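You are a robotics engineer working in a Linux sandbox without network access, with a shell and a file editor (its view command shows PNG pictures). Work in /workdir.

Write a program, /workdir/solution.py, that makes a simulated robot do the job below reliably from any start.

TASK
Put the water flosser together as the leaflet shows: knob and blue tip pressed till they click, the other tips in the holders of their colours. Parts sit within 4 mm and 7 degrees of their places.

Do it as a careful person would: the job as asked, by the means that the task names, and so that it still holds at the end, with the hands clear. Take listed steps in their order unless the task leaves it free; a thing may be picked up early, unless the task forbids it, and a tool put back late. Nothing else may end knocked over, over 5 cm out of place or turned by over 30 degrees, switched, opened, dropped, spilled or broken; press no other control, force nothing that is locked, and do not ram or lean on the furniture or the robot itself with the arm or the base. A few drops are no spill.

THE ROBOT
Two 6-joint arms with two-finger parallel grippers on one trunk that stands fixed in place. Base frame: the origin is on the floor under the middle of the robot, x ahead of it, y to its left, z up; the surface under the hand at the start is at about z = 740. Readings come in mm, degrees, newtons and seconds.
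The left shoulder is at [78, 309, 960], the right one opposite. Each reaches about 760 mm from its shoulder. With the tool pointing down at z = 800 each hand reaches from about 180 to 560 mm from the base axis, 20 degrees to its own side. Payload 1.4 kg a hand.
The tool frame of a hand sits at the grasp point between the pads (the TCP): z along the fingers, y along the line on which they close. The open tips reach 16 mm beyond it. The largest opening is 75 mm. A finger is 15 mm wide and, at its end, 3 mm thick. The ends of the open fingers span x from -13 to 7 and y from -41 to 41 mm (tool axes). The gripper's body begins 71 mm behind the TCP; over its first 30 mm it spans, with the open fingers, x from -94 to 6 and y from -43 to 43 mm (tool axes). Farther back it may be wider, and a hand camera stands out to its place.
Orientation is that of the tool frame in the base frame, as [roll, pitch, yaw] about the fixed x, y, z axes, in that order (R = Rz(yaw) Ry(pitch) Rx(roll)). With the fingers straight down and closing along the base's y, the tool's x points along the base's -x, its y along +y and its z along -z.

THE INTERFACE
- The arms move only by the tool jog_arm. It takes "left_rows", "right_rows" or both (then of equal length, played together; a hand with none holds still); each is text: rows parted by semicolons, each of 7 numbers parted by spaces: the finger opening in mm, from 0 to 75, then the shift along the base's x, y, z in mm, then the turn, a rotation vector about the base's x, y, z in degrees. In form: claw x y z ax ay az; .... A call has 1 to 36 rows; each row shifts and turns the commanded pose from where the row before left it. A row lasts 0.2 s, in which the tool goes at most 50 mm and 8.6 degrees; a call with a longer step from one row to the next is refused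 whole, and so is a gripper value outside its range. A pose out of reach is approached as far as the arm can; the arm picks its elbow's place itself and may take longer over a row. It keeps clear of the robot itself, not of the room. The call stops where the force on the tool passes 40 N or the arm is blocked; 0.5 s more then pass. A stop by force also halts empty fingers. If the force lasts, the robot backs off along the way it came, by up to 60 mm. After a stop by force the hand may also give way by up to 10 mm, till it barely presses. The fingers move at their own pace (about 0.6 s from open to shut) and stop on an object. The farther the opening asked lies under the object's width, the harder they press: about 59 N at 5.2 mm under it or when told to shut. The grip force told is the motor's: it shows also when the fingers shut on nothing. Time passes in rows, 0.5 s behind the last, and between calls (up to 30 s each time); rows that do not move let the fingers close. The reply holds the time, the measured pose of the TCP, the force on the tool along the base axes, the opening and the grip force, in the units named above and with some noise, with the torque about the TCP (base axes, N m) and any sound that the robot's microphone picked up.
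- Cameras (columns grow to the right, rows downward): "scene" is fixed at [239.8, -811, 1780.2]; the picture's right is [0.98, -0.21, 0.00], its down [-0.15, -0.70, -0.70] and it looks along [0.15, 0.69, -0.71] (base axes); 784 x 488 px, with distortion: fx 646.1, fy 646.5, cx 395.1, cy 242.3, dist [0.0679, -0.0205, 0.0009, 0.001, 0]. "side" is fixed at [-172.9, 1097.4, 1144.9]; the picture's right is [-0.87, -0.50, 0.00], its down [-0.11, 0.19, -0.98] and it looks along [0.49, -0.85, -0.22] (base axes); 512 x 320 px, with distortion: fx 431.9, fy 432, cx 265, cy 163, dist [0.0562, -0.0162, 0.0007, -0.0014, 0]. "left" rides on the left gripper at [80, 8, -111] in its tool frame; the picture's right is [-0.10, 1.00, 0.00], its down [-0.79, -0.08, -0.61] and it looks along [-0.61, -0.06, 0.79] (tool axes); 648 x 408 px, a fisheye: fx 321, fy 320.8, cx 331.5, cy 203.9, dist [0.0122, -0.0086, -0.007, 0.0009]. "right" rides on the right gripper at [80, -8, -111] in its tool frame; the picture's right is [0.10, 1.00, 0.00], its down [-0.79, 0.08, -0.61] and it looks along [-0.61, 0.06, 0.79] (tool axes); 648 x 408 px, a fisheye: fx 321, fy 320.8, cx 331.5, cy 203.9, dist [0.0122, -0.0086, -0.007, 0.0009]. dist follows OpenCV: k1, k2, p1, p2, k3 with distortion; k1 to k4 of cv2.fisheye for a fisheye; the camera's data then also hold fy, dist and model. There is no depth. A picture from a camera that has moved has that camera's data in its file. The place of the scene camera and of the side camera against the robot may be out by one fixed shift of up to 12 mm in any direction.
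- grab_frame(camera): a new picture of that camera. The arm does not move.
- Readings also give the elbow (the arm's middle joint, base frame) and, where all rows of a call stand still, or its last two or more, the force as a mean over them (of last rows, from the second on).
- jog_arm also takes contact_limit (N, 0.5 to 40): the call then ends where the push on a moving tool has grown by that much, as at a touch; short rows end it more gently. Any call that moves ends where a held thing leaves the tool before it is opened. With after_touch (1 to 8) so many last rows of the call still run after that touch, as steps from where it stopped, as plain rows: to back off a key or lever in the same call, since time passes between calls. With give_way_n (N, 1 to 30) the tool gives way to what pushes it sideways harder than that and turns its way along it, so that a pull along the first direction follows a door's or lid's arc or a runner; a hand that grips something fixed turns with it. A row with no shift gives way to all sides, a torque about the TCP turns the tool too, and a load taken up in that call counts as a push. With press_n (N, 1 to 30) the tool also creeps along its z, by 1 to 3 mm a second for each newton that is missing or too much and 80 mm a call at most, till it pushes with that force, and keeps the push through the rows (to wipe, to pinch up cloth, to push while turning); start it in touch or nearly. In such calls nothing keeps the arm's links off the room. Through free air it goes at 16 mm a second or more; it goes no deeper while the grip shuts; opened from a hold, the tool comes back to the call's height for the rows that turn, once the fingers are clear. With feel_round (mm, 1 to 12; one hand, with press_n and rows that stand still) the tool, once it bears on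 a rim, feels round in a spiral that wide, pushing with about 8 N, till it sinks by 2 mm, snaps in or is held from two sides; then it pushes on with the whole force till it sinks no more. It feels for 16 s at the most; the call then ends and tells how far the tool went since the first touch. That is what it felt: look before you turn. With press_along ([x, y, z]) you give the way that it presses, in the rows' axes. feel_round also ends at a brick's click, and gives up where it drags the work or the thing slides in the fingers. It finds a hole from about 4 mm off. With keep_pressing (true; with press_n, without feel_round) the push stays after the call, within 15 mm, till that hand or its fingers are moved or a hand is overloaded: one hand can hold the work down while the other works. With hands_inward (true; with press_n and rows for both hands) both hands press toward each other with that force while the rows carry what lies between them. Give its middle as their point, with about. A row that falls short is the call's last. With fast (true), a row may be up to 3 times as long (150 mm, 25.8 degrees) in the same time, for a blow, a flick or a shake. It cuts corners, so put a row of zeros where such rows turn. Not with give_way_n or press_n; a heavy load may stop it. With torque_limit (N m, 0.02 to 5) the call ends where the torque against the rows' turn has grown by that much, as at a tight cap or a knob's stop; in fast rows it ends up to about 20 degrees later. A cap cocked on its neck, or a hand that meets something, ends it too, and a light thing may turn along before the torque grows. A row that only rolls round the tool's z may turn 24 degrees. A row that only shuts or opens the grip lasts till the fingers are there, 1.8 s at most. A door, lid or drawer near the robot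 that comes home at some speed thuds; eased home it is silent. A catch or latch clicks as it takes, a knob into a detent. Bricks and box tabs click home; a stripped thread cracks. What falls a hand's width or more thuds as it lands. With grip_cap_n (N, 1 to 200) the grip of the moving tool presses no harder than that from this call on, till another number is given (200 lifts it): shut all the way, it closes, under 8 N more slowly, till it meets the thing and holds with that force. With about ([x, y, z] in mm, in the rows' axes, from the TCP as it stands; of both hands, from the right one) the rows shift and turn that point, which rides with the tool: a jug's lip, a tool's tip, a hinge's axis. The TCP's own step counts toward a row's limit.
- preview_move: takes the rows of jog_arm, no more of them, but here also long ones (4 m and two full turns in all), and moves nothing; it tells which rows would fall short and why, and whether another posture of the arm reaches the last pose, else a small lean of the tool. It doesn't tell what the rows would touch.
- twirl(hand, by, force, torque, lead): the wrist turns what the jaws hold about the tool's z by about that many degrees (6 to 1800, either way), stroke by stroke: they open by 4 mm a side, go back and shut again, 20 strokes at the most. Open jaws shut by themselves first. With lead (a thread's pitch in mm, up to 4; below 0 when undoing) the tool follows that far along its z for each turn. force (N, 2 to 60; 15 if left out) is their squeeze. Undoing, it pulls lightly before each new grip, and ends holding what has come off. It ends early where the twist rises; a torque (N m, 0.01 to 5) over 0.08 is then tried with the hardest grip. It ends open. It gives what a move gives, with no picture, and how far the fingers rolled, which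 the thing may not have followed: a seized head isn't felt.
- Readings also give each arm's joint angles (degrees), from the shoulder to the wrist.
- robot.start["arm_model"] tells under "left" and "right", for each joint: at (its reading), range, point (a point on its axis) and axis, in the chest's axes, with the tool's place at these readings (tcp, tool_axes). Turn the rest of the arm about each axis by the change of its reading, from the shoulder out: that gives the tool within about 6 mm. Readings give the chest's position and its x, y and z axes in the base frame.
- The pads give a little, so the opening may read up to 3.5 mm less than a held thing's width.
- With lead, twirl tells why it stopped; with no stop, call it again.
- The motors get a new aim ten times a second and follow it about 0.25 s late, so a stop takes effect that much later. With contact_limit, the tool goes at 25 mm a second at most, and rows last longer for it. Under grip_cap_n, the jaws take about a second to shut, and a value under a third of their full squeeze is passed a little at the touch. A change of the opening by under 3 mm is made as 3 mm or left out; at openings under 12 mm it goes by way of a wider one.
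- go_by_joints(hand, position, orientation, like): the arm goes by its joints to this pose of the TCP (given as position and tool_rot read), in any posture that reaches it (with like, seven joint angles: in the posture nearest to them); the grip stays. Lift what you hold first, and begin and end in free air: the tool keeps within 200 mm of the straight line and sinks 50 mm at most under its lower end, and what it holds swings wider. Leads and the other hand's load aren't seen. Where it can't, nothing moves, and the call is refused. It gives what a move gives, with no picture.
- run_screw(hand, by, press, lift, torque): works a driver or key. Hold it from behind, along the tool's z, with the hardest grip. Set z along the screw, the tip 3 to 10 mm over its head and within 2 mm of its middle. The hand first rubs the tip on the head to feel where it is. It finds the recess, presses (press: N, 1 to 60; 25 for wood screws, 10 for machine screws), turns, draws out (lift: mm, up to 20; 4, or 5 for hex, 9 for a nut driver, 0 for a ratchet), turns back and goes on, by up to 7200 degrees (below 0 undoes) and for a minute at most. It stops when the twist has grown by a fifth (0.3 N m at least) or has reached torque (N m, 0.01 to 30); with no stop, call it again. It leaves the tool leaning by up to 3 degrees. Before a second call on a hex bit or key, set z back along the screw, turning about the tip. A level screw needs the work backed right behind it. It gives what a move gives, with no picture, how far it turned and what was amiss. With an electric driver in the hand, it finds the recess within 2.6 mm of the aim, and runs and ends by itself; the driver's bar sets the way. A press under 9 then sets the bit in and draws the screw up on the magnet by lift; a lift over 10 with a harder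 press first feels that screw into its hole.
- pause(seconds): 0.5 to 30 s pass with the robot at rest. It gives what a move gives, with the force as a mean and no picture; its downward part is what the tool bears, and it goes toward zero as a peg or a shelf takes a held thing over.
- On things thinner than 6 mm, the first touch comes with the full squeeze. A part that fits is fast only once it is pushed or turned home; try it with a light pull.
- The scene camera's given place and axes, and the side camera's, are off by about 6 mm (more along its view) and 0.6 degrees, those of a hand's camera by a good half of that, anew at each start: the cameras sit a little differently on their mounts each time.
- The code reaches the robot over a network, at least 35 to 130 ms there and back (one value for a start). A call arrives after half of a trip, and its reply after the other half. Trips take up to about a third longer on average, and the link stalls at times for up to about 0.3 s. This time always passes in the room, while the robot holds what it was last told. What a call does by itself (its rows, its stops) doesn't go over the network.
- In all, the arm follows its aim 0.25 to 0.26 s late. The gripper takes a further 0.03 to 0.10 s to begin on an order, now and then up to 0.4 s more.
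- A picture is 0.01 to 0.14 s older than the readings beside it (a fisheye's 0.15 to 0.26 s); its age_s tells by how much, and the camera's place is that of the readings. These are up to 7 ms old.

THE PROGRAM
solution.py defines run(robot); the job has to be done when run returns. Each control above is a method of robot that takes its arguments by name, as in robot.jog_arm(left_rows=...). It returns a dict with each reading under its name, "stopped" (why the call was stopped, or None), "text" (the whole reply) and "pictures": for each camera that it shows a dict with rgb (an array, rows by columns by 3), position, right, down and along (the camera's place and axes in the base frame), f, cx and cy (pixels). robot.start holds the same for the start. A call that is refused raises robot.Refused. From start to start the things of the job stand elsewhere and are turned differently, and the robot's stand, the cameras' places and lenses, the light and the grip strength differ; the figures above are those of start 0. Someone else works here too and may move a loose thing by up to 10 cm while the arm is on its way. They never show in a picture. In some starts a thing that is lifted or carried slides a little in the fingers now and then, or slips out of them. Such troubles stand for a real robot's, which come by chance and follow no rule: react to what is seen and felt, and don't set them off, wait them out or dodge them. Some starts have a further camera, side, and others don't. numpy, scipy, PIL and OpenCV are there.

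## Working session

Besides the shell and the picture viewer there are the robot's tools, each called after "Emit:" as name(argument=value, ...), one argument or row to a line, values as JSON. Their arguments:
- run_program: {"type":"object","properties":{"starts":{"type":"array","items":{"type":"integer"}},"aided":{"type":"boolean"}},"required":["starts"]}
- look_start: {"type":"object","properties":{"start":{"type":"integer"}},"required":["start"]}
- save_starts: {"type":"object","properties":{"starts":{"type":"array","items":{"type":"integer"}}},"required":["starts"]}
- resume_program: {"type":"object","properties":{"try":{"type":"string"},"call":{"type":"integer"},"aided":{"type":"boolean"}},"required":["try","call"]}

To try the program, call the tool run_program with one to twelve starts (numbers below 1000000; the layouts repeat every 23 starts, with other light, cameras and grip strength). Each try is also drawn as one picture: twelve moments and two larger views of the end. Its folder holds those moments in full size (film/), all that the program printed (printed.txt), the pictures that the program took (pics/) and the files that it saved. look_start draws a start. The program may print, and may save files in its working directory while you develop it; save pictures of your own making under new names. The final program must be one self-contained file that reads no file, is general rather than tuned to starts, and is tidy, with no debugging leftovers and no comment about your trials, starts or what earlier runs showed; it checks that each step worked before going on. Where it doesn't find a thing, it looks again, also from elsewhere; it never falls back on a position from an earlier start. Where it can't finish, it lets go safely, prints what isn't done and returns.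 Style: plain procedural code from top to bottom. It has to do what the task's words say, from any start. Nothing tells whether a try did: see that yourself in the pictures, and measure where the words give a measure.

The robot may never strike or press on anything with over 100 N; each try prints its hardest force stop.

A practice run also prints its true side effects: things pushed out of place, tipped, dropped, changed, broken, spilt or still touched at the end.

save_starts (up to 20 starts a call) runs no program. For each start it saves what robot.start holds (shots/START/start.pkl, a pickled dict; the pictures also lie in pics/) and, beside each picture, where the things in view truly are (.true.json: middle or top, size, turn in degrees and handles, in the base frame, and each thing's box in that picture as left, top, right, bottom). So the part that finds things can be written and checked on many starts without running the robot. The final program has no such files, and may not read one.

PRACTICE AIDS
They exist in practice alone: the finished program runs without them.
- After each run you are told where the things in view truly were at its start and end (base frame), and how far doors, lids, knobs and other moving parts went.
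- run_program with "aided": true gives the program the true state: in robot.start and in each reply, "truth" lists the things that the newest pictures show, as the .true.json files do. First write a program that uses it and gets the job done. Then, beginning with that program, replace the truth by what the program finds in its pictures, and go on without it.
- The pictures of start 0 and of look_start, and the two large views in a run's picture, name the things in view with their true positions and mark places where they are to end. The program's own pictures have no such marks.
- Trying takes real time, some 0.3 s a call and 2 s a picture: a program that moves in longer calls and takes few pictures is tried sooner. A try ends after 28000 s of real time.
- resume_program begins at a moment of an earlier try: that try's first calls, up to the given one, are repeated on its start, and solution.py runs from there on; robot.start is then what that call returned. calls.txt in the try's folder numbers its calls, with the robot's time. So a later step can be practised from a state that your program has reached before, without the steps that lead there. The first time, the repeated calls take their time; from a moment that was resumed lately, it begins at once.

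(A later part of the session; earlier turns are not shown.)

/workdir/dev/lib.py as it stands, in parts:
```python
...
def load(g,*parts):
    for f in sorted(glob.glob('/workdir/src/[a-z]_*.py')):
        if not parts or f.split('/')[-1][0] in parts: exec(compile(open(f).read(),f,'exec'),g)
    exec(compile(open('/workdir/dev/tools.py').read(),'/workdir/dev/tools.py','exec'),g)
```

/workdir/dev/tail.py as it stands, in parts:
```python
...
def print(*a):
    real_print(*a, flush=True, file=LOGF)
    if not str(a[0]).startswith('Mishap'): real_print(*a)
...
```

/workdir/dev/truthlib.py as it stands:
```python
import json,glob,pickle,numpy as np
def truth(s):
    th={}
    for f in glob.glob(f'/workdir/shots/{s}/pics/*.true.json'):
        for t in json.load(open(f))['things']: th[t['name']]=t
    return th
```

```bash
cd /workdir && cat src/c_plan.py src/d_move.py
```

```text
# ---------------------------------------------------------------- room to move

SLAB = brick(None, 700, 835, 250, 880, x=40)
FAR = 60.0


def distance_to(solid, points):
    d = np.abs(points - solid['middle']) - solid['half']
    if solid['round']:
        across = length(points[..., :2] - solid['middle'][:2])
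        wall = across - solid['half'][0]
        d = np.stack([np.maximum(wall, solid['bore'] - across) if solid['bore'] else wall, d[..., 2]], -1)
    return length(np.maximum(d, 0)) + np.minimum(d.max(-1), 0)


def gaps(balls, frames):
    """For each set of balls its least distance to the table, to the robot's slab and to each of these things."""
    out = [(balls[..., 2] - balls[..., 3]).min(-1) - TABLE,
           (distance_to(SLAB, balls[..., :3]) - balls[..., 3]).min(-1)]
    for name, T in frames.items():
        local = apply(inv(T), balls[..., :3])
        low = np.min([solid['middle'] - solid['half'] for solid in SOLIDS[name]], 0)
        high = np.max([solid['middle'] + solid['half'] for solid in SOLIDS[name]], 0)
        near = np.maximum(low - local, local - high).max(-1) < FAR + balls[..., 3]
        gap = np.full(near.shape, FAR)
        gap[near] = np.min([distance_to(solid, local[near]) for solid in SOLIDS[name]], 0) - balls[near][:, 3]
        out.append(gap.min(-1))
    return np.minimum(np.stack(out, -1), FAR)


def part_balls(name):
    """Balls that cover a round part."""
    balls = []
    for solid in SOLIDS[name]:
        radius, half = solid['half'][0], solid['half'][2]
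        size = max(min(radius, half, 12), 3)
        heights = solid['middle'][2] + np.linspace(-1, 1, int(2 * half / size) + 1) * max(half - size, 0)
        for a in np.arange(0, 6.28, .785) if radius > size + 1 else [0]:
            ring = max(radius - size, 0)
            x, y = solid['middle'][:2] + ring * np.array([np.cos(a), np.sin(a)])
            balls.append(ball_grid([x], [y], heights, size))
    return np.vstack(balls)


def other_than(hand):
    return HANDS[1 - HANDS.index(hand)]


def strain(q):
    """Cost of a posture: infinite beyond the joints' limits, high near them."""
    spare = np.minimum(q - JOINT_LOW, JOINT_HIGH - q)
    cost = 3 * (ramp(spare, 22, 0) ** 2).sum(-1) + (q[..., 4] / 45) ** 2 + .4 * (q[..., 5] / 90) ** 2
    return np.where((spare > 0).all(-1), cost, np.inf)


def path_room(hand, path, width):
    """Least distance from everything at each posture, for the arm and what it holds."""
    frames, load = true_links(hand, path), held_by(hand)
    balls = body_balls(frames, width)
    if load:
        balls = np.concatenate([balls, placed(frames[-1] @ rest[load], part_balls(load))], -2)
    other = body_balls(true_links(other_than(hand)), opening[other_than(hand)])[2 * len(FINGER)::2]
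    apart = length(balls[:, ::2, None, :3] - other[:, :3]) - balls[:, ::2, None, 3] - other[:, 3] - 30
    others = {name: T for name, T in known().items() if not rides(name, hand)}
    return np.minimum(gaps(balls, others).min(-1), apart.min((1, 2)))


def route(hand, goal, width):
    """Waypoints in joint space that keep well clear, or as clear as the two ends allow; None if there are none."""
    detours = [np.zeros(6)] + [size * np.array(way) for size in (7, 15, 26, 40)
                               for way in ((0, -1, 0, .6, 0, 0), (0, -1.3, .8, .4, 0, 0))]
    first, last = (np.clip(q + detours, np.minimum(JOINT_LOW, q), np.maximum(JOINT_HIGH, q)) for q in (read[hand], goal))
    best, least = None, np.inf
    for i, j in sorted(itertools.product(range(len(detours)), repeat=2), key=sum):
        corners = [read[hand], first[i], last[j], goal]
        path = np.vstack([np.linspace(a, b, int(np.abs((b - a) * [1, 1, 1, .6, .5, .3]).max() / 2) + 2)
                          for a, b in zip(corners, corners[1:])])
        room = path_room(hand, path, width)
        gone = np.r_[0, np.cumsum(length(np.diff(true_links(hand, path)[-1][:, :3, 3], axis=0)))]
        wanted = np.minimum(30, np.minimum(room[0] + .25 * gone, room[-1] + .25 * (gone[-1] - gone)) - 2)
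        lack = (wanted - room).max()
        if lack < least and room[-1] > 0 and room.min() > min(8, room[0] - 2, room[-1] - 2):
            best, least = corners[1:], lack
        if least <= 0:
            break
    return best


# ---------------------------------------------------------------- grips

# Where the fingers may take each part: the height of their lowest corner, the width there, the squeeze, a cost.
HOLDS = {'knob': [(4, 26, 200, 0)], 'lid': [(14, 15, 200, 0)], 'tank': [(55, 58, 25, 0), (75, 58, 25, .5)],
         'wand': [(62, 30, 200, 0), (82, 30, 200, .5)], 'base': [(50, 40, 200, 0)],
         **{tip: [(18, 14, 200, 0), (42, 4.5, 200, 1.5)] for tip in TIPS}}
TILTS = (-15, 0, 10, 20, 30, 40, 50, 60, 70, 90)
SIDE_TILTS = (-140, -125, -110, -90, -70, -55, -40, 10, 25, 40, 50, 60, 70, 80, 90, 110, 125, 140)     # for fallen parts
SPINS = np.arange(0, 360, 12)
BACK = 70.0
tried = []      # hands and tool poses that haven't yet put the present part in its place


def grip_frame(height, tilt):
    """The tool in a part's frame, leaning by tilt, with the part's axis well inside the pads."""
    across, up = 13 * np.cos(tilt * RAD), 13 * np.sin(tilt * RAD)      # from one corner of the finger's end to the other
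    corner = 5.5 - max(0, across) if tilt > -20 else -5.5 - min(0, across)
    return shift(corner, 0, height - min(0, up)) @ turn('y', 180 - tilt) @ shift(-6, 0, -16)


def open_width(width):
    return min(75, width + 15)


def rate(hand, tools, width, frames, rise):
    """Cost of each tool pose for taking or leaving a part: there, backed off along the fingers, and risen."""
    cost = np.zeros(len(tools))
    for T in (T for user, T in tried if user == hand):
        cost += 2.5 * ramp(length(tools[:, :3, 3] - T[:3, 3]) + length(tools[:, :3, 2] - T[:3, 2]) / RAD, 40, 12)
    moves = [(shift(), shift(), 1), (shift(), shift(z=-BACK / 3), .3), (shift(), shift(z=-BACK), .3),
             (shift(z=rise), shift(), .3)]
    postures = [joints_to(hand, before @ tools @ after) for before, after, _ in moves]
    for q, (_, _, weight) in zip(postures, moves):
        cost += weight * strain(q)
    for q, (_, _, weight) in zip(postures, moves):
        fit_for_it = np.isfinite(cost)
        if fit_for_it.any():
            gap = gaps(body_balls(true_links(hand, q[fit_for_it]), width), frames)
            cost[fit_for_it] += np.where(gap.min(-1) > 1, weight * 3 * (ramp(gap, 14, 1) ** 2).sum(-1), np.inf)
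    return cost


def grips_of(name, tilts=TILTS):
    """Tool frames in the part's frame, by kind of grip and by spin about its axis, and a cost for each kind."""
    kinds = list(itertools.product(HOLDS[name], tilts))
    grips = np.array([turn('z', SPINS) @ grip_frame(hold[0], tilt) for hold, tilt in kinds])
    return grips, np.array([hold[3] + min(((tilt - 22) / 28) ** 2, 6) for hold, tilt in kinds])


def grip_costs(hand, name, tools, frames):
    return np.concatenate([rate(hand, group.reshape(-1, 4, 4), open_width(hold[1]), frames, 40) for hold, group
                           in zip(HOLDS[name], np.split(tools, len(HOLDS[name])))]).reshape(tools.shape[:2])


def ways_to_leave(name, goal):
    """Turns and slight leans that the held part may have at the goal, and what each costs."""
    hand, tool = parent[name], inv(rest[name])
    leans = np.array([nudge(np.r_[0, 0, 0, angle * tool[:3, 1]]) for angle in (0, -5, 5)])
    attitudes = (turn('z', np.arange(0, 360, 6)) @ leans[:, None]).reshape(-1, 4, 4)
    others = {other: T for other, T in known().items() if not rides(other, name)}
    costs = rate(hand, goal @ attitudes @ tool, open_width(grasp[hand] + 1), others, 40)
    return attitudes, costs + np.repeat([0, 4, 4], 60)


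def softness(hand, tools):
    """Cost of the arm's give under a downward push at each tool pose."""
    joints = links(FOOT[hand], joints_for(FOOT[hand], tools))
    give = sum(length((tools - joints[i])[..., :2, 3]) ** 2 / STIFFNESS[i] / 1000 for i in (1, 2, 3))
    return 1.2 * np.fmax(0, give - 4.3)


def plan_transfer(name, start, goal, frames):
    """The cheapest hand and grip with which the part can be taken at the start and left at the goal."""
    tilts = SIDE_TILTS if fallen(start) or fallen(goal) else TILTS
    grips, liking = grips_of(name, tilts)
    others = {other: T for other, T in frames.items() if not rides(other, name)}
    best = dict(cost=np.inf)
    for hand in HANDS:
        taking = grip_costs(hand, name, start @ grips, {**frames, name: start})
        if np.isfinite(taking).any():
            leaving = grip_costs(hand, name, goal @ grips, others) + (name in CLICKING) * softness(hand, goal @ grips)
            costs = taking.min(1) + leaving.min(1) + liking
            kind = costs.argmin()
            if costs[kind] < best['cost']:
                best = dict(cost=costs[kind], hand=hand, grip=grips[kind, taking[kind].argmin()],
                            hold=HOLDS[name][kind // len(tilts)])
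    return best


# ---------------------------------------------------------------- where the base should stand

FLOOR_PLAN = np.mgrid[300:701:20, -300:401:20, -180:180:10].astype(float)     # x, y and yaw of the base
BASE_RIM = np.vstack([ball_grid(np.linspace(-84, 84, 9), [-52, 52], [14], 12),
                      ball_grid([-84, 84], np.linspace(-31, 31, 4), [14], 12)])
front = []      # the least x at which a thing was found standing, up to which the table is sure to reach


def standing_at(spots):
    return shift(spots[..., 0], spots[..., 1], TABLE) @ turn('z', spots[..., 2])


def frames_with(base):
    """The frames of all things, were the base moved there with what it carries."""
    return {name: base @ inv(pose('base')) @ T if rides(name, 'base') else T for name, T in known().items()}


def elbow_room(spots):
    """How far the base would be from the other things at each spot."""
    others = {name: T for name, T in known().items() if not rides(name, 'base')}
    return gaps(placed(standing_at(spots), BASE_RIM), others)[..., 1:].min(-1)


def outlook(base, names):
    """Cost of putting these parts on one after another, were the base standing there."""
    frames, total = frames_with(base), 0
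    for name in names:
        goal = frames[PLACES[name][0]] @ PLACES[name][1]
        cost = min(plan_transfer(name, frames[name], goal, frames)['cost'], 20)
        total += cost + 2 * max(0, cost - 5.5)
        frames[name] = goal
    return total


def spot_of(T):
    return np.array([T[0, 3], T[1, 3], yaw_of(T)])


def apart(spots, spot):
    """How far the base's ends go from one spot to the other."""
    return np.hypot(length(spots[..., :2] - spot[:2]), 2 * wrap(spots[..., 2] - spot[2]))


def base_ways(count):
    """Clear ways over the table to a few spots at which the base is near and turns its holders to the robot."""
    spots, here = np.moveaxis(FLOOR_PLAN, 0, -1), spot_of(pose('base'))
    x, y, yaw = FLOOR_PLAN
    room = np.array([elbow_room(row) for row in spots])
    toll = np.where((room > 14) & (x > min(front[0] + 30, here[0] - 10)), 1 + 4 * ramp(room, 40, 14), np.inf)
    toll[[0, -1]] = toll[:, [0, -1]] = np.inf
    cost = np.where(apart(spots, here) < 30, toll + apart(spots, here) / 20, np.inf)
    steps = list(itertools.product((-1, 1), range(3)))
    for _ in range(80):
        cost = np.minimum(cost, toll + np.min([np.roll(cost, way, axis) for way, axis in steps], 0))
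    merit = ((x - 460) / 50) ** 2 + ((y - 60) / 70) ** 2 + (wrap(yaw + 85) / 35) ** 2 + 2 * ramp(room, 60, 20) + cost / 25
    ways = []
    while len(ways) < count and np.isfinite(merit.min()):
        cells = [np.unravel_index(merit.argmin(), merit.shape)]
        merit[apart(spots, spots[cells[0]]) < 70] = np.inf
        while apart(spots[cells[-1]], here) >= 30:
            around = [tuple((cells[-1] + way * np.eye(3, dtype=int)[axis]) % cost.shape) for way, axis in steps]
            cells.append(min(around, key=lambda cell: cost[cell]))
        ways.append(np.array([spots[cell] for cell in cells[::-1]]))
    return ways


def plan_stroke(way):
    """A hand and a grip on the cup with which the base can be drawn straight to a spot far along the way."""
    here, (grips, liking) = spot_of(pose('base')), grips_of('base')
    grips = shift(*CUP) @ grips
    for spot in way[::-2]:
        move = np.r_[spot[:2] - here[:2], wrap(spot[2] - here[2])]
        spots = here + np.linspace(0, 1, 17)[:, None] * move
        room = elbow_room(spots)
        if apart(spot, here) > 25 and abs(move[2]) < 125 and room.min() > min(18, room[0] - 2, room[-1] - 2):
            path = standing_at(spots)
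            costs = np.array([np.max([grip_costs(hand, 'base', T @ grips, frames_with(T)) for T in path[::4]], 0)
                              for hand in HANDS]) + liking[:, None]
            hand, kind, angle = np.unravel_index(costs.argmin(), costs.shape)
            if costs.min() < 9:
                return dict(cost=costs.min(), hand=HANDS[hand], grip=grips[kind, angle], hold=HOLDS['base'][0], path=path)
    return None


def plan_drag(names):
    """The next stroke towards a spot at which these parts go on much more easily; None if there is no need or no way."""
    now = outlook(pose('base'), names)
    if now > 3.7 * len(names) + 2:
        ways = base_ways(4)
        costs = [outlook(standing_at(way[-1]), names) for way in ways]
        for i in np.argsort(costs):
            stroke = plan_stroke(ways[i]) if costs[i] < now - 4 else None
            if stroke:
                return stroke
    return None


# ---------------------------------------------------------------- a place on the table

def plan_relay(name):
    """A transfer of the part, held or not, to a free spot on the table from which it can go on to its place."""
    spots = np.mgrid[front[0]:front[0] + 241:30, -300:301:30, 0:1].reshape(3, -1).T
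    others = {other: T for other, T in known().items() if not rides(other, name)}
    room = gaps(placed(standing_at(spots), ball_grid([0], [0], [20], 60)), others)[:, 1:].min(-1)
    merit = length(spots - [440, pose(name)[1, 3] / 3, 0]) + 8 * (FAR - room)
    stances = [] if name in TIPS else [shift()]
    if name in TIPS or name != 'lid' and fallen(pose(name)):
        stances += list(turn('z', np.arange(0, 360, 45)) @ SEARCHES[name][0][1][0] @ shift(*-middle_of(name)))
    best = dict(cost=np.inf, total=np.inf)
    for _ in range(8 if len(stances) == 1 else 3):
        spot = spots[merit.argmin()]
        merit[length(spots - spot) < 70] = np.inf
        for T in standing_at(spot) @ np.array(stances):
            if parent[name] in HANDS:
                plan = dict(cost=ways_to_leave(name, T)[1].min())
            else:
                plan = plan_transfer(name, pose(name), T, known())
            if plan['cost'] < best['total']:
                total = plan['cost'] + min(40, plan_transfer(name, T, place_of(name), known())['cost'])
                best = dict(plan, total=total, goal=T) if total < best['total'] else best
    return best


# ---------------------------------------------------------------- moving

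WEIGHTS = {'tank': 1.2, 'wand': 1.5, 'lid': .3}     # N
PARKED = np.array([15, 0, 95, 75, 0, 0])
FINE = [1, 3, 4]    # the joints that make small corrections: shoulder, wrist pitch and wrist side
aim = {}        # hand -> joint angles as commanded
claw = {}       # hand -> opening as commanded
droop = {}      # hand -> command less reading, in the middle of each joint's friction
rub = {}        # hand -> degrees by which each joint trails its command when it bears no weight
kick = {}       # hand -> how far beyond its friction a pulse must go to start each fine joint, downward and upward
astray = set()  # hands whose command is in doubt after a stop
clicked = set()     # parts that were heard to click into their places


def start_arms():
    for hand in HANDS:
        aim[hand], claw[hand], droop[hand] = read[hand], 75, np.zeros(6)
        rub[hand] = np.array([.45, .4, .45, .95, .75, .7])
        kick[hand] = np.array([[1.2, .5, .5]] * 2)


def note(reply):
    for hand in HANDS:
        note_joints(hand, joints_for(FOOT[hand], tool_as_read(reply, hand)))
        opening[hand] = reply[hand + '_grip_width']
    heard = reply['text'].partition('heard:')[2]
    if 'click' in heard or 'snap' in heard:
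        clicked.update(name for name in map(held_by, HANDS) if name in CLICKING)
    return reply


def rates(hand, point, q=None):
    """How a point that rides with the tool moves for one degree of each joint."""
    return (adjoint(shift(*-point)) @ joint_twists(true_links(hand, q)))[:3]


def lead(hand, point, force, q=None):
    """By how much the joints must be led for the point to press with the force."""
    return force @ rates(hand, point, q) / 1000 / RAD ** 2 / STIFFNESS


def at_ease(hand, q):
    """The command that holds the arm and its load at this posture, in the middle of the joints' friction."""
    weight = np.array([0, 0, WEIGHTS.get(held_by(hand), 0)])
    return q + droop[hand] + lead(hand, true_links(hand, q)[-1][:3, 3], weight, q)


def friction(hand, q):
    return rub[hand] + 1.75 * np.abs(weight_moments(q))


def spaced(corners, pace):
    """Postures along the corners, the tool going at most pace mm from one to the next."""
    out = []
    for a, b in zip(corners, corners[1:]):
        tools = links(np.eye(4), np.linspace(a, b, 9))[-1]
        steps = np.array([twist_of(T) for T in inv(tools[:-1]) @ tools[1:]])
        size = 8 * max(length(steps[:, :3]).max(), 5.5 * length(steps[:, 3:]).max())
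        out += list(np.linspace(a, b, int(size / pace) + 2)[1:])
    return out


def check_hold(hand):
    name = held_by(hand)
    if name and opening[hand] < .6 * grasp[hand]:
        settle(name, None, flat(pose(name)), [30, 30, .3, .2, .2, 6])
        missing.add(name)
        raise RuntimeError(f'the {name} slipped out of the {hand} hand')


def send(robot, hand, commands, **options):
    """Commands these joint angles in turn and lets the arm come to rest. Tells whether it ran to the end."""
    commands = spaced([aim[hand], *commands, commands[-1]], 44)
    for first in range(0, len(commands), 36):
        batch = [aim[hand], *commands[first:first + 36]]
        tools = links(FOOT[hand], np.array(batch))[-1]
        turns = Rotation.from_matrix((tools[1:] @ inv(tools[:-1]))[:, :3, :3]).as_rotvec(degrees=True)
        rows = np.c_[np.full(len(turns), claw[hand]), np.diff(tools[:, :3, 3], axis=0), turns]
        text = '; '.join(' '.join(f'{value:.3f}' for value in row) for row in rows)
        stopped = note(robot.jog_arm(**{hand + '_rows': text}, **options))['stopped']
        aim[hand] = read[hand] if stopped else batch[-1]
        if stopped:
            astray.add(hand)
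        check_hold(hand)
        if stopped:
            return False
    return True


def leading(hand, corners, pace):
    """Commands that take the joints along the corners, each led by its friction, and the way each last went."""
    at, way, commands = read[hand], np.zeros(6), []
    postures = [at, *spaced([at, *corners], pace)]
    for q in postures[1:-2] + spaced(postures[-3:], min(pace, 12)):
        moving = np.abs(q - at) > .1
        way = np.where(moving, np.sign(q - at), way)
        if not commands:
            commands.append(at_ease(hand, at) + way * friction(hand, at))
        at = np.where(moving, q, at)
        commands.append(at_ease(hand, at) + way * friction(hand, at))
    return commands, way


def drive(robot, hand, corners, pace):
    """Takes the joints along the corners through free air, and learns their friction from where they stop."""
    before = np.vstack([read[hand], *corners])
    commands, way = leading(hand, corners, pace)
    if not send(robot, hand, commands):
        raise RuntimeError(f'the {hand} arm was stopped on its way')
    q = read[hand]
    slid = (way * (q - before)).max(0) > .4
    surprise = slid * np.clip(aim[hand] - at_ease(hand, q) - way * friction(hand, q), -1.2, 1.2)
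    droop[hand] = np.clip(droop[hand] + .3 * surprise, -1.2, 1.2)
    rub[hand] = np.clip(rub[hand] + .2 * way * surprise, 0, 2)


def line_to(hand, tool):
    """Postures that take the tool straight to this pose."""
    here = pose(hand)
    twist = twist_of(inv(here) @ tool)
    count = int(max(length(twist[:3]), 4 * length(twist[3:])) / 20) + 1
    corners = joints_to(hand, np.array([here @ nudge(twist * (i + 1) / count) for i in range(count)]))
    if not ((corners > JOINT_LOW - 4) & (corners < JOINT_HIGH + 4)).all():
        raise RuntimeError(f'the {hand} hand was sent out of reach')
    return list(corners)


def steer(robot, hand, tool, pace=12):
    drive(robot, hand, line_to(hand, tool), pace)


def home_in(robot, hand, point, goal, across, along):
    """Brings a point that rides with the tool to the goal, to within so much across and along the shoulder's way.

    Joints that are led slowly stick and then jump, so the last millimetres are made by short pulses."""
    local, steered = apply(inv(pose(hand)), point), 0
    for _ in range(12):
        point = apply(pose(hand), local)
        J = rates(hand, point)[:, FINE]
        need, sizes = np.linalg.solve(J, goal - point), length(J.T)
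        sideways = length(np.cross(J.T, J[:, 0])) / sizes[0]
        off = np.abs(need) * np.r_[sizes[0], sideways[1:]] > [along, .7 * across, .7 * across]
        if not off.any():
            break
        if np.abs(need).max() > 1.3 and steered < 3:
            steered += 1
            steer(robot, hand, shift(*(goal - point)) @ pose(hand), 8)
            continue
        need, way, before = np.clip(need, -1.3, 1.3) * off, (need > 0).astype(int), read[hand]
        pulse = np.sign(need) * (friction(hand, before)[FINE] + kick[hand][way, [0, 1, 2]]) + 1.2 * need
        middle, axes = at_ease(hand, before), np.eye(6)[FINE]
        send(robot, hand, [middle, middle + pulse @ axes, middle + .7 * need @ axes])
        short = np.sign(need) * (need - (read[hand] - before)[FINE])
        kick[hand][way, [0, 1, 2]] += np.clip(np.where(short > .6 * np.abs(need), short + .1, short), -.5, .35) * off
        kick[hand] = np.clip(kick[hand], -.3, 2.2)


def set_claw(robot, hand, width, squeeze=200):
    claw[hand] = width
    send(robot, hand, [at_ease(hand, read[hand])] * 5, grip_cap_n=squeeze)


def ease(robot, hand):
    """Takes the push out of the arm."""
    send(robot, hand, spaced([aim[hand], at_ease(hand, read[hand])], 15))


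def take_bearings(robot, hand):
    """Gives the arm a command that is known again, after a stop."""
    tool = links(FOOT[hand], read[hand])[-1]
    angles = Rotation.from_matrix(tool[:3, :3]).as_euler('xyz', degrees=True)
    aim[hand] = read[hand]
    note(robot.go_by_joints(hand=hand, position=tool[:3, 3].tolist(), orientation=angles.tolist()))
    astray.discard(hand)


def park(robot, hand):
    """Draws the arm back to its own side, clear of everything."""
    goals = PARKED * [SIDE[hand], 1, 1, 1, 1, 1] + np.outer(range(4), [6 * SIDE[hand], -10, 0, 5, 0, 0])
    goal = goals[np.argmax(np.minimum(path_room(hand, goals, opening[hand]), 50))]
    corners = route(hand, goal, opening[hand]) if np.abs(goal - read[hand]).max() > 5 else None
    if corners is not None:
        drive(robot, hand, corners, 36)


def travel(robot, hand, tools, width=None, room=0):
    """Parks the other arm and goes by a clear way to the first pose with so much room. Tells whether there was one."""
    park(robot, other_than(hand))
    span = max(opening[hand], width or 0)
    for goal in joints_to(hand, np.array(tools)):
        if np.isfinite(goal).all() and path_room(hand, goal[None], span)[0] > room:
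            corners = route(hand, goal, span)
            if corners is not None:
                claw[hand] = claw[hand] if width is None else width
                drive(robot, hand, corners, 30)
                return True
    return False
```

```bash
cd /workdir && cat src/e_task.py; cat dev/t_van.py
```

```text
# ---------------------------------------------------------------- looking

VANTAGES = ((380, 230, 970, -25, 0), (400, 150, 1000, -50, 25), (400, 380, 980, 10, 20), (330, 200, 1000, -65, 0),
            (480, 200, 1020, -20, 20), (280, 300, 960, 0, -15))
counts = collections.Counter()      # how often each thing has been tried


def look(robot, camera, afar=False):
    """Takes a picture and updates everything that it shows."""
    view = make_view(robot.grab_frame(camera=camera)['pictures'][camera], camera)
    if afar:
        check_fingers(view)
    view['seen'] = register(view) if afar else track_all(view)
    return view


def lacking(names):
    return [name for name in names if name not in rest or name in missing]


def in_place(name):
    if lacking([name]) or parent[name] != PLACES[name][0]:
        return False
    T = inv(place_of(name)) @ pose(name)
    return name in clicked if name in CLICKING else length(T[:2, 3]) < 4 and T[2, 3] < 3.5 and lean_of(T) < 8


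def find(views, name, anywhere=False):
    if search(views, name, anywhere):
        if name in TIPS and 'block' in rest and lean_of(pose(name)) < 20:
            reframe(name, turn('z', yaw_of(pose('block')) - yaw_of(pose(name))))
        if entered(name):
            hand_over(name, PLACES[name][0])
        else:
            clicked.discard(name)


def look_about(robot, hand, afar=False):
    """Looks with the hand's camera and the scene's, and finds what stands on the table elsewhere than it did."""
    views = [look(robot, hand, afar), look(robot, 'scene')]
    for name in THINGS:
        if parent.get(name) is None and (lacking([name]) or views[0]['seen'][name] < 0):
            find(views, name)
    if 'tank' in rest and parent['tank'] is None and fallen(pose('tank')):
        check_tank_ends(views)
    return views


def vantages(robot, first=0):
    """Takes the free hands in turn to places from which they see the table, and gives the views from each."""
    places = list(itertools.product(VANTAGES, HANDS))
    for (x, y, z, bearing, tilt), hand in places[first:] + places[:first]:
        tool = shift(x, SIDE[hand] * y, z) @ turn('z', SIDE[hand] * bearing) @ turn('y', 180 - tilt)
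        if not held_by(hand) and travel(robot, hand, shift(z=[0, 40, 80]) @ tool, 75, 30):
            yield look_about(robot, hand, True)


def look_round(robot):
    """Looks at the table once with each hand, ready to see that a part in its place sits too high."""
    for name in ORDER:
        if in_place(name) and name not in CLICKING:
            settle(name, parent[name], upright_in_place(name), [.7, .7, 1.7, 1, 1, .1])
    list(itertools.islice(vantages(robot), 2))


def survey(robot, names):
    """Looks over the table till these things are found, standing or fallen."""
    counts['surveys'] += 1
    for views in vantages(robot, (counts['surveys'] - 1) % 6):
        for name in lacking(names):
            if parent.get(name) not in HANDS:
                find(views, name, True)
        if not lacking(names):
            return
    unseen = lacking(names)
    missing.difference_update(unseen)
    raise RuntimeError('not seen anywhere: ' + ', '.join(unseen))


# ---------------------------------------------------------------- taking and leaving

def raised(hand, tool, most):
    """The pose raised by as much of this height as the arm reaches."""
    tools = shift(z=np.linspace(most, 0, 8)) @ tool
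    return tools[np.argmax(strain(joints_to(hand, tools)) < strain(joints_to(hand, tool)) + 3)]


def check_still(name, before):
    if name in missing or length(twist_of(inv(before) @ pose(name))) > 25:
        raise RuntimeError(f'the {name} was not where it had been')


def approach(robot, name, plan):
    """Brings the open fingers round the part, by sight."""
    hand, before = plan['hand'], pose(name)

    def backed(distance):
        return pose(name) @ plan['grip'] @ shift(z=-distance)

    tried.append((hand, backed(0)))
    if not travel(robot, hand, [raised(hand, backed(BACK), up) for up in (70, 0)], open_width(plan['hold'][1])):
        raise RuntimeError(f'there was no clear way to the {name}')
    seen = look_about(robot, hand)[0]['seen'][name] > 0
    for distance in (BACK, BACK / 2.2, 0):
        if not seen and not distance:
            missing.add(name)
        check_still(name, before)
        steer(robot, hand, backed(distance))
        seen |= look(robot, hand)['seen'][name] > 0
    for _ in range(3):
        off = np.abs((inv(backed(0)) @ pose(hand))[:3, 3])
        if off[1] < (2 if name == 'base' else .8) and off.max() < (3 if name == 'base' else 2):
            break
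        home_in(robot, hand, pose(hand)[:3, 3], backed(0)[:3, 3], .8, 1.5)
        look(robot, hand)


def grip(robot, name, plan):
    """Closes the fingers on the part."""
    hand, (_, width, squeeze, _) = plan['hand'], plan['hold']
    set_claw(robot, hand, 0, squeeze)
    grasp[hand] = opening[hand]
    if abs(opening[hand] - width + 1) > min(3.5, width / 2):
        loosen(name, *upset(name))
        raise RuntimeError(f'the fingers missed the {name}')
    hand_over(name, hand)
    loosen(name, [.3, 1, .3, 2, .7, 2], pose(hand))
    look(robot, hand)


def lift(robot, name):
    hand = parent[name]
    steer(robot, hand, raised(hand, pose(hand), 40))
    look(robot, hand)


def withdraw(robot, hand):
    """Opens the fingers and backs off along them."""
    if claw[hand] == 0:
        set_claw(robot, hand, open_width(opening[hand] + 1))
    tools = pose(hand) @ shift(z=np.linspace(-BACK, 0, 6))
    steer(robot, hand, tools[np.argmax(np.isfinite(strain(joints_to(hand, tools))))])


def let_go(robot, name, carrier, local, doubt):
    """Leaves the held thing at this frame of its carrier, and looks how it rests."""
    hand = parent[name]
    ease(robot, hand)
    settle(name, carrier, local, doubt)
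    withdraw(robot, hand)
    return look_about(robot, hand)


def carry(robot, name, goal):
    """Takes the held part over the goal, in the attitude that suits the arm best. Gives that attitude."""
    hand = parent[name]
    attitudes, costs = ways_to_leave(name, goal)
    for i in np.argsort(costs)[:min(4, np.isfinite(costs).sum())]:
        tool = goal @ attitudes[i] @ inv(rest[name])
        if travel(robot, hand, [raised(hand, shift(z=PLACES[name][2] + 25) @ tool, up) for up in (40, 0)]):
            tried.append((hand, tool))
            look_about(robot, hand)
            return attitudes[i]
    raise RuntimeError(f'there was no clear way for the {name}')


def set_down(robot, name):
    """Leaves the held part at a free spot on the table."""
    hand, plan = parent[name], plan_relay(name)
    if not np.isfinite(plan['cost']):
        raise RuntimeError(f'there was no free spot for the {name}')
    goal = plan['goal'] @ carry(robot, name, plan['goal'])
    for height in (15, 4):
        steer(robot, hand, shift(z=height) @ goal @ inv(rest[name]), 8)
        look(robot, hand)
    send(robot, hand, leading(hand, line_to(hand, shift(z=-6) @ goal @ inv(rest[name])), 3)[0])
    let_go(robot, name, None, plan['goal'], [5, 5, .3, .5, .5, 10])


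def drag_base(robot, plan):
    hand = plan['hand']
    approach(robot, 'base', plan)
    grip(robot, 'base', plan)
    tools = plan['path'] @ inv(pose('base')) @ pose(hand)
    postures = joints_to(hand, shift(z=pose(hand)[2, 3] - tools[:, 2, 3]) @ tools)
    if np.isfinite(postures).all():
        send(robot, hand, leading(hand, list(postures[1:]), 10)[0])
    let_go(robot, 'base', None, flat(pose('base')), [4, 4, .3, .2, .2, 4])


# ---------------------------------------------------------------- putting parts on

SEATED = [.7, .7, .3, .4, .4, .1]      # the doubt about a part that is home
TRIALS = ((0, 0), (0, 0), (-1.8, 0), (1.8, 0), (0, 1.6), (0, -1.6), (-3.6, 0), (3.6, 0))


def dipped(hand, point, q, depth):
    """The posture at which the shoulder alone has let the point down by so much; it moves most steadily alone."""
    return q + np.eye(6)[1] * depth / -rates(hand, point, q)[2, 1]


def line_up(robot, name, attitude, aside):
    """Brings the held part to where the shoulder alone would dip it into the mouth of its place. Gives that mouth."""
    hand, rim = parent[name], PLACES[name][2]

    def mouth():
        return shift(*(turn('z', read[hand][0]) @ shift(*aside))[:3, 3]) @ place_of(name) @ shift(z=rim) @ attitude

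    for height in (24, 7) if height_of(name) > rim + 25 else (7,):
        q = dipped(hand, mouth()[:3, 3], joints_to(hand, mouth() @ inv(rest[name])), -height)
        if not np.isfinite(q).all():
            raise RuntimeError(f'the place of the {name} was out of reach')
        steer(robot, hand, true_links(hand, q)[-1])
        look(robot, hand if height > 7 else 'scene')
    for last in (False, False, False, True):
        look(robot, hand)
        point = pose(name)[:3, 3]
        way = rates(hand, point)[:, 1] / -rates(hand, point)[2, 1]
        gap = (point - mouth()[:3, 3])[2]
        if last or entered(name) or length(point + gap * way - mouth()[:3, 3]) < .6 and 2 < gap < 10:
            return mouth()[:3, 3]
        home_in(robot, hand, point, mouth()[:3, 3] - 6 * way, .45, 3)


def insert(robot, name, mouth):
    """Lets the part down through the mouth with a light push. Gives the tool's pose at which it would be home."""
    hand, point, rim = parent[name], pose(name)[:3, 3], PLACES[name][2]
    seat = dipped(hand, point, read[hand], point[2] - mouth[2] + rim)
    if length((true_links(hand, seat)[-1] @ rest[name])[:2, 3] - mouth[:2]) > 2.5:
        entry = dipped(hand, point, read[hand], point[2] - mouth[2] + 4)
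        seat = joints_to(hand, shift(z=4 - rim) @ true_links(hand, entry)[-1])
        send(robot, hand, leading(hand, [entry], 3)[0])
    commands = leading(hand, [seat], 3)[0]
    send(robot, hand, commands + spaced([commands[-1], commands[-1] + lead(hand, point, np.array([0, 0, -3]))], 8))
    return true_links(hand, seat)[-1]


def press(robot, name, seat, most):
    """Pushes down harder and harder, and against any drift, till the part has clicked or is home.

    An arm that is held far off its command for long counts as blocked, so the hard pushes are short ones."""
    hand = parent[name]
    for force in range(6, most + 1, 3):
        if name in clicked or name not in CLICKING and height_of(name) < 1.5 or hand in astray:
            break
        point, q = pose(name)[:3, 3], joints_to(hand, shift(z=max(0, pose(hand)[2, 3] - seat[2, 3])) @ seat)
        drift = (rates(hand, point) @ (read[hand] - q))[:2]
        command = at_ease(hand, q) + lead(hand, point, np.r_[np.clip(-.35 * drift, -2.5, 2.5), -force])
        if length((true_links(hand, command)[-1] - pose(hand))[:3, 3]) < 100:
            send(robot, hand, spaced([aim[hand], command], 12))
        else:
            send(robot, hand, spaced([aim[hand], command, command, aim[hand]], 35))


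def jostle(name):
    """Allows that a push on the part has slid the base, or tilted its carrier in its seat."""
    loosen('base', [1.5, 1.5, 0, 0, 0, 1])
    if PLACES[name][0] != 'base':
        loosen(PLACES[name][0], [.3, .3, 0, 2.5, 2.5, 0])


def press_home(robot, name, seat, most):
    """Presses the part that has entered its place all the way in, lets go and sees how it sits."""
    carrier = PLACES[name][0]
    press(robot, name, seat, 33 if name in CLICKING else most)
    height, doubt = (0, .3) if name in clicked else (max(0, height_of(name)), 2.5)
    local = upright_in_place(name)
    jostle(name)
    if parent[carrier] == 'base':
        settle(carrier, 'base', upright_in_place(carrier), SEATED)
    views = let_go(robot, name, carrier, local @ shift(z=height), [.7, .7, doubt, 1.5, 1.5, .1])
    if name == 'lid':
        check_lid(views)
    if in_place(name):
        settle(name, carrier, local, SEATED)
        tried.clear()
        if name not in clicked and max(view['seen'][name] for view in views) <= 0:
            missing.add(name)


def put(robot, name):
    """Puts the held part into its place."""
    hand, carrier = parent[name], PLACES[name][0]
    before = pose(carrier)
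    attitude = carry(robot, name, place_of(name))
    for aside in TRIALS:
        check_still(carrier, before)
        mouth = line_up(robot, name, attitude, aside)
        if lean_of(inv(place_of(name) @ attitude) @ pose(name)) > 8:
            mouth = line_up(robot, name, attitude, aside)
        seat = insert(robot, name, mouth)
        look(robot, hand)
        if not entered(name):
            press(robot, name, seat, 6)
            jostle(name)
            look(robot, hand)
        if name in clicked or entered(name):
            press_home(robot, name, seat, 12)
            return
        ease(robot, hand)
        steer(robot, hand, shift(z=12) @ pose(hand))
        loosen(name, *upset(name))
    raise RuntimeError(f'the {name} would not go in')


# ---------------------------------------------------------------- the job

def once_more(key, most):
    """Counts a try and tells whether it is one of so many in a row; after those, one is left out."""
    counts[key] += 1
    return counts[key] % (most + 1) > 0


def undone():
    """The parts that aren't in their places: one that is held first, then in the leaflet's order."""
    return sorted((name for name in ORDER if not in_place(name)), key=lambda name: parent.get(name) not in HANDS)


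def take(robot, name):
    """Takes the part up and brings it to its place, or to where it can be taken better; or presses it home."""
    plan = plan_transfer(name, pose(name), place_of(name), known())
    relay = plan_relay(name) if plan['cost'] > 15 and not entered(name) else dict(total=np.inf)
    plan = relay if relay['total'] < min(plan['cost'], 60 if fallen(pose(name)) else 35) else plan
    if not np.isfinite(plan['cost']):
        tried.clear()
        missing.add(name)
        raise RuntimeError(f'no grip suited the {name}')
    hand = plan['hand']
    approach(robot, name, plan)
    if in_place(name):
        withdraw(robot, hand)
        return
    grip(robot, name, plan)
    if entered(name) and once_more(('press', name), 1):
        press_home(robot, name, shift(z=-max(height_of(name), 2)) @ pose(hand), 21)
    else:
        lift(robot, name)
        (set_down if plan is relay else put)(robot, name)


def step(robot, name):
    """Does the next thing that brings the part nearer to its place."""
    carrier, held = PLACES[name][0], parent.get(name) in HANDS
    needed = ['base', carrier] + [name] * (not held)
    if lacking(needed):
        survey(robot, needed)
    elif held and (name in clicked or entered(name)):
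        press_home(robot, name, pose(parent[name]), 12)
    elif held:
        ready = carrier == 'base' or in_place(carrier)
        (put if ready and once_more(('put', name), 2) else set_down)(robot, name)
    else:
        free = not rides('wand', 'base') and counts['strokes'] < 8
        stroke = plan_drag([part for part in undone() if part in rest]) if free else None
        if stroke:
            counts.update({'strokes': 1, name: -1})
            drag_base(robot, stroke)
        else:
            take(robot, name)


def recover(robot):
    """Gets the hands out of the way after a mishap."""
    for hand in HANDS:
        name = held_by(hand)
        if name == 'base':
            let_go(robot, name, None, flat(pose(name)), [4, 4, .3, .2, .2, 4])
        elif path_room(hand, read[hand][None], opening[hand])[0] < 25:
            if not name:
                withdraw(robot, hand)
            elif name not in clicked and not entered(name):
                ease(robot, hand)
                lift(robot, name)


def put_away(robot, hand):
    """Ends with the hand empty and clear of the work."""
    name = held_by(hand)
    if name and (name in clicked or entered(name)):
        press_home(robot, name, pose(hand), 12)
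    elif name:
        set_down(robot, name)
    park(robot, hand)


def attempt(robot, action, *arguments):
    """Runs the action and, if it goes wrong, says so and recovers."""
    try:
        for hand in list(astray):
            take_bearings(robot, hand)
        action(robot, *arguments)
    except (RuntimeError, ValueError, robot.Refused) as mishap:
        print('Mishap:', mishap)
        if action is not recover:
            attempt(robot, recover)


def run(robot):
    start_filter(robot.start)
    start_arms()
    for hand in HANDS:
        check_fingers(make_view(robot.start['pictures'][hand], hand))
    overview = make_view(robot.start['pictures']['scene'], 'scene')
    for name in THINGS:
        find([overview], name)
    attempt(robot, look_round)
    if lacking(THINGS):
        attempt(robot, survey, THINGS)
    front.append(min((T[0, 3] for T in known().values()), default=400))
    for _ in range(3):
        while undone() and counts[undone()[0]] < 16:
            counts[undone()[0]] += 1
            attempt(robot, step, undone()[0])
        attempt(robot, look_round)
        if not undone():
            break
    for hand in HANDS * 2:
        attempt(robot, put_away, hand)
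    print('Not done: ' + ', '.join(undone()) if undone() else 'The flosser is put together.')
from lib import *
load(globals()); d=layout(0); start_arms()
G=np.mgrid[220:781:20,-560:561:20,770:771].reshape(3,-1).T.astype(float); tot=np.zeros(len(G),int); ims=[]
pic=dict(d['pictures']['left'])
for i,(x,y,z,b,t) in enumerate(VANTAGES):
  for h in HANDS:
    tool=shift(x,SIDE[h]*y,z)@turn('z',SIDE[h]*b)@turn('y',180-t); q=joints_to(h,tool); print(i,h,q.round(),strain(q).round(1))
    v=make_view(d['pictures'][h],h); old=read[h]; read[h]=q; px=pixels_of(v,G); read[h]=old
    ok=(sample(v['free'],px)>.5)&(length(G-tool[:3,3])<520); tot+=ok
print('\n'.join('%3d '%G[i*57,0]+''.join('%d'%min(9,k) if k else '.' for k in r[::-1]) for i,r in list(enumerate(tot.reshape(29,57)))[::-2]))
```

```bash
cd /workdir/dev && python t_van.py; cat tail.py; cat lib.py; cat brief.sh; cat show.sh
```

```text
0 left [-14.  22.  67.  91.   0.  11.] 1.8
0 right [ 14.  22.  67.  91.  -0. -11.] 1.8
1 left [-22.  10.  76.  72.  12.  26.] 0.1
1 right [ 22.  10.  76.  72. -12. -26.] 0.1
2 left [13.  8. 82. 70.  1.  3.] 0.0
2 right [-13.   8.  82.  70.  -1.  -3.] 0.0
3 left [-26.  11.  74.  95.   0.  39.] 2.7
3 right [ 26.  11.  74.  95.  -0. -39.] 2.7
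4 left [-13.  29.  44.  86.   2.   6.] 1.0
4 right [13. 29. 44. 86. -2. -6.] 1.0
5 left [ 0. 12. 86. 96. -0.  0.] inf
5 right [ 0. 12. 86. 96. -0.  0.] inf
780 122233334433444332345565433555334554443333344344433332221
740 133333335554443333457666776665566566654433344566654333331
700 233334455555443334577778876666777787775443344555544333432
660 223344444455443345777777877788788877777544345554444433333
620 322333444444444557777777769999977788877655444444444333234
580 332223334444444678888888788999897888887765444444433322222
540 222222222333335578888888899989998988899875533333222222323
500 222222222344444456698898899988899898897754444443222222223
460 332222222333455588887999999999999999777774444333222222233
420 223322222333355588878899899999999998878885553332222223322
380 222111...122234577768889999999999998866775432221..1111222
340 11111111..1113345767888899988899988887676533111.111111111
300 111111111111122345677777787888897777776543221111111111111
260 111111111111112234456677666667766666654432211111111111111
220 111111111111112224445566677888766665554422211111111111111


# ======== development instrumentation (not part of the final program)
import pickle, time, traceback
np.set_printoptions(precision=1, suppress=True, linewidth=220)
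DEV = dict(n=0, log=[], truth={}, last=None, fresh=set(), pic=0)
import builtins; LOGF = open('log.txt', 'w'); real_print = builtins.print
def say(*a): real_print('[%d]' % DEV['n'], *a, flush=True, file=LOGF)
def print(*a):
    real_print(*a, flush=True, file=LOGF)
    if not str(a[0]).startswith('Mishap'): real_print(*a)
class Recorder:
    def __init__(s, robot):
        s.robot, s.Refused, s.start = robot, robot.Refused, robot.start
        DEV['log'].append(('start', {}, robot.start)); s.keep(robot.start)
    def keep(s, r):
        if r.get('truth'):
            P = true_poses(r['truth']); DEV['truth'].update(P); DEV['fresh'] = set(P); DEV['raw'] = {KEY.get(t['name']): t for t in r['truth']}
        if 'left_position' in r: DEV['last'] = r
    def __getattr__(s, name):
        def call(**k):
            r = getattr(s.robot, name)(**k); DEV['n'] += 1
            DEV['log'].append((name, k, r)); s.keep(r)
            extra = [l for l in r['text'].split('\n') if not l.startswith(('left_', 'right_', 'time_s', 'chest', 'stops so', 'stopped')) and 'joints allow' not in l] if name != 'grab_frame' else []
            if r.get('stopped') or extra: say('  !!', name, r.get('stopped'), extra)
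            return r
        return call
def spy(name, before=None, after=None):
    f = globals()[name]
    def g(*a, **k):
        x = before(*a, **k) if before else None
        r = f(*a, **k)
        if after: after(r, x, *a, **k)
        return r
    globals()[name] = g
def sd(node, other):
    H = adjoint(inv(shift(*pose(node)[:3, 3]))) @ (sensitivity(node) - sensitivity(other))
    return np.sqrt(np.diag(H @ cov @ H.T))
def after_look(view, x, robot, camera, *a):
    name = DEV.get('part'); s = 'look %s ' % camera + ' '.join('%s:%.1f' % (n[:3], v) for n, v in view['seen'].items() if v)
    if name and name in rest:
        c = PLACES[name][0] if name in PLACES else 'base'
        if parent[name] in HANDS or parent[name] == c:
            ref = place_of(name) if name in PLACES else pose('base'); R = inv(ref) @ pose(name)
            s += ' | at %s lean %.1f sd %s' % (pose(name)[:3, 3] - ref[:3, 3], lean_of(R), sd(name, c)[:3])
            if name in DEV['fresh'] and c in DEV['fresh'] and name in PLACES:
                t = DEV['raw'][name]; s += ' TRUE %s tilt %s' % (DEV['truth'][name][:3, 3] - (DEV['truth'][c] @ PLACES[name][1])[:3, 3], t['tilt'])
        if camera in HANDS and parent[name] in (None, camera):
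            T = inv(pose(camera)) @ pose(name); s += ' | in tool %s axis %s' % (T[:3, 3], T[:3, 2] * 57.3)
    say(s)
    DEV.setdefault('states', []).append((DEV['n'], camera, copy.deepcopy((FILTER, read, opening, table_tone, aim, claw, droop, rub, kick, grasp, astray, clicked, counts, tried, front))))
    cv2.imwrite('o%03d.jpg' % DEV['n'], overlay(view)[..., ::-1])
def after_drive(r, x, robot, hand, corners, pace, *a, **k):
    F = np.array(DEV['last'][hand + '_force'])
    with np.printoptions(precision=2):
        say('   drive', hand[0], 'n%d' % len(corners), 'go', (true_links(hand, corners[-1])[-1] - x)[:3, 3].round(1), 'res', (pose(hand) - true_links(hand, corners[-1])[-1])[:3, 3].round(1), 'dq', read[hand] - corners[-1], 'F', F)
spy('look', after=after_look)
spy('drive', lambda robot, hand, *a, **k: pose(hand), after_drive)
def after_press(r, x, robot, name, *a):
    hand = parent[name]; say('   press calls', DEV['n'] - x, 'at', pose(name)[:3, 3] - place_of(name)[:3, 3], 'F', DEV['last'][hand + '_force'], DEV['last'][hand + '_wrist_torque'])
spy('press', lambda *a: DEV['n'], after_press)
spy('insert', lambda robot, name, m: say('   insert, gap %.1f' % (pose(name)[2, 3] - m[2])))
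spy('home_in', lambda robot, hand, p, *a: (DEV['n'], apply(inv(pose(hand)), p)), lambda r, x, robot, hand, p, g, *a: say('   home', g - p, 'calls', DEV['n'] - x[0], 'res', apply(pose(hand), x[1]) - g, 'kick', kick[hand].ravel(), 'rub', rub[hand], 'dr', droop[hand]))
spy('set_claw', after=lambda r, x, robot, hand, *a: say('   claw', a, opening[hand], DEV['last'][hand + '_grip_force']))
spy('approach', lambda robot, name, plan: (DEV.update(part=name), say('== TAKE', name, describe(plan), (spot_of(pose('base')), spot_of(plan['path'][-1])) if 'path' in plan else '')))
spy('drag_base', after=lambda *a: say('dragged', spot_of(pose('base')), errs(DEV['truth'])))
spy('step', after=lambda r, x, robot, name: say('== STEP', name, in_place(name)))
spy('set_down', lambda robot, name: say('== SET DOWN', name))
spy('look_round', after=lambda *a: say('== ROUND', undone(), ' '.join('%s%s' % (n[:3], (inv(place_of(n)) @ pose(n))[:3, 3]) for n in ORDER if n in rest and parent[n])))
spy('take_bearings', lambda robot, h: read[h], lambda r, x, robot, h: say('bearings', read[h] - x))
spy('put', lambda robot, name, *a: say('== PUT', name, *[x for x in a if isinstance(x, str)]))
spy('search', lambda views, name, *a: pose(name) if name in rest else None, lambda r, x, views, name, *a: say('search', name, r, (pose(name)[:3, 3], round(lean_of(pose(name)))) if name in rest else None, 'MOVED %.0f' % length((x - pose(name))[:3, 3]) if x is not None and length((x - pose(name))[:3, 3]) > 8 else ''))
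spy('survey', after=lambda *a: say('survey', errs(DEV['truth'])))
spy('check_fingers', lambda v: rest[v['node']], lambda r, x, v: say('fingers', v['hand'], twist_of(inv(x) @ rest[v['node']])))
spy('doubt_arm', lambda h: say('doubt arm', h) if DEV['n'] else 0)
spy('measure_moved', lambda v, name, f: pose(name), lambda r, x, v, name, f: say('   SLIP' if parent[name] in HANDS else '   nudged', name, v['hand'], (pose(name) @ nudge(r['twist']) - x)[:3, 3], 'agree', f['agree'], r['agree']) if r is not f else 0)
EVENTS = []
real_run = run
def run(robot):
    t = time.time()
    try: real_run(Recorder(robot))
    except Exception: traceback.print_exc(); print(traceback.format_exc())
    say('END real %.0f s' % (time.time() - t))
    pickle.dump((DEV['log'], DEV.get('states'), EVENTS), open('log.pkl', 'wb'))
import sys,pickle,time,glob,json
sys.path.insert(0,'/workdir/dev')
from mont import mont
from truthlib import truth
def load(g,*parts):
    for f in sorted(glob.glob('/workdir/src/[a-z]_*.py')):
        if not parts or f.split('/')[-1][0] in parts: exec(compile(open(f).read(),f,'exec'),g)
    exec(compile(open('/workdir/dev/tools.py').read(),'/workdir/dev/tools.py','exec'),g)
#!/bin/bash
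# brief.sh RUN... : one short block a run
for d in $(for r in "$@"; do ls -d /workdir/runs/$(printf %03d ${r%%:*})_start$([[ $r == *:* ]] && echo ${r##*:} || echo "*"); done); do echo "--- $(basename $d)"
grep -E "== |!!|Mishap|Not done|insert|dragged|survey|MOVED|Error|END|press|bearings|SLIP|doubt|   TRUE|line [0-9]+, in" $d/log.txt | grep -vE "^\[0\] search" | sed -E 's/ +/ /g; s/\[ /[/g; s/ \]/]/g; s/== PUT [a-z]+//; s/^\[[0-9]+\] insert, gap.*/ins/; s/^\[[0-9]+\] press calls ([0-9]+).*/pr\1/; s/^\[[0-9]+\] !! jog_arm None \[.heard: ([a-z ]+).\]/<\1>/; s/^\[[0-9]+\] == STEP [a-z]+ True/OK;/; s/^\[[0-9]+\] == STEP [a-z]+ False/no;/; s/== TAKE //; s/^\[[0-9]+\] *$//; s/array//g; s/; the commanded pose is now the measured one//; s/== ROUND (\[[^]]*\]).*/ROUND\1/; s/ pr0//; s/(base [^(]*)\(.*/\1/' | tr '\n' ' ' | sed -E 's/ +/ /g; s/ pr0//g' | cut -c1-${W:-1500}; echo; done
#!/bin/bash
# show.sh RUN:START from to : the log between two call numbers
r=${1%%:*}; d=$(ls -d /workdir/runs/$(printf %03d $r)_start$([[ $1 == *:* ]] && echo ${1##*:} || echo "*") | head -1)
awk -v a=$2 -v b=$3 '{ if (match($0,/^\[[0-9]+\]/)) n=substr($0,2,RLENGTH-2)+0; if (n>=a && n<=b) print }' $d/log.txt | grep -vE "${X:- drive }" | sed -E 's/ +/ /g; s/\[ /[/g; s/ \]/]/g; s/ kick.*//; s/ sd \[[^]]*\]//' | { [ -n "$SEEN" ] && cat || sed -E 's/ [a-z]{3}:-?[0-9.]+//g'; } | cut -c1-${W:-200}
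```

```bash
cd /workdir && ls; ls -d */ | head -50; ls shots | head -40; python - <<'E'
import json,glob
xs=[]
for f in sorted(glob.glob('shots/*/pics/*scene*.true.json')):
    d=json.load(open(f))
    print(f, type(d), (list(d)[:3] if isinstance(d,dict) else d[0]))
    break
E
```

```text
dev
pics
runs
shots
solution.py
src
src_v1
src_v2
src_v3
src_v4
start0
dev/
pics/
runs/
shots/
src/
src_v1/
src_v2/
src_v3/
src_v4/
start0/
0
1
10
100
101
102
103
104
105
106
107
108
109
11
110
111
112
113
114
115
116
117
12
124
126
13
14
15
16
17
18
19
2
20
21
22
3
4
5
6
shots/0/pics/000_scene.true.json <class 'dict'> ['time_s', 'things']
```

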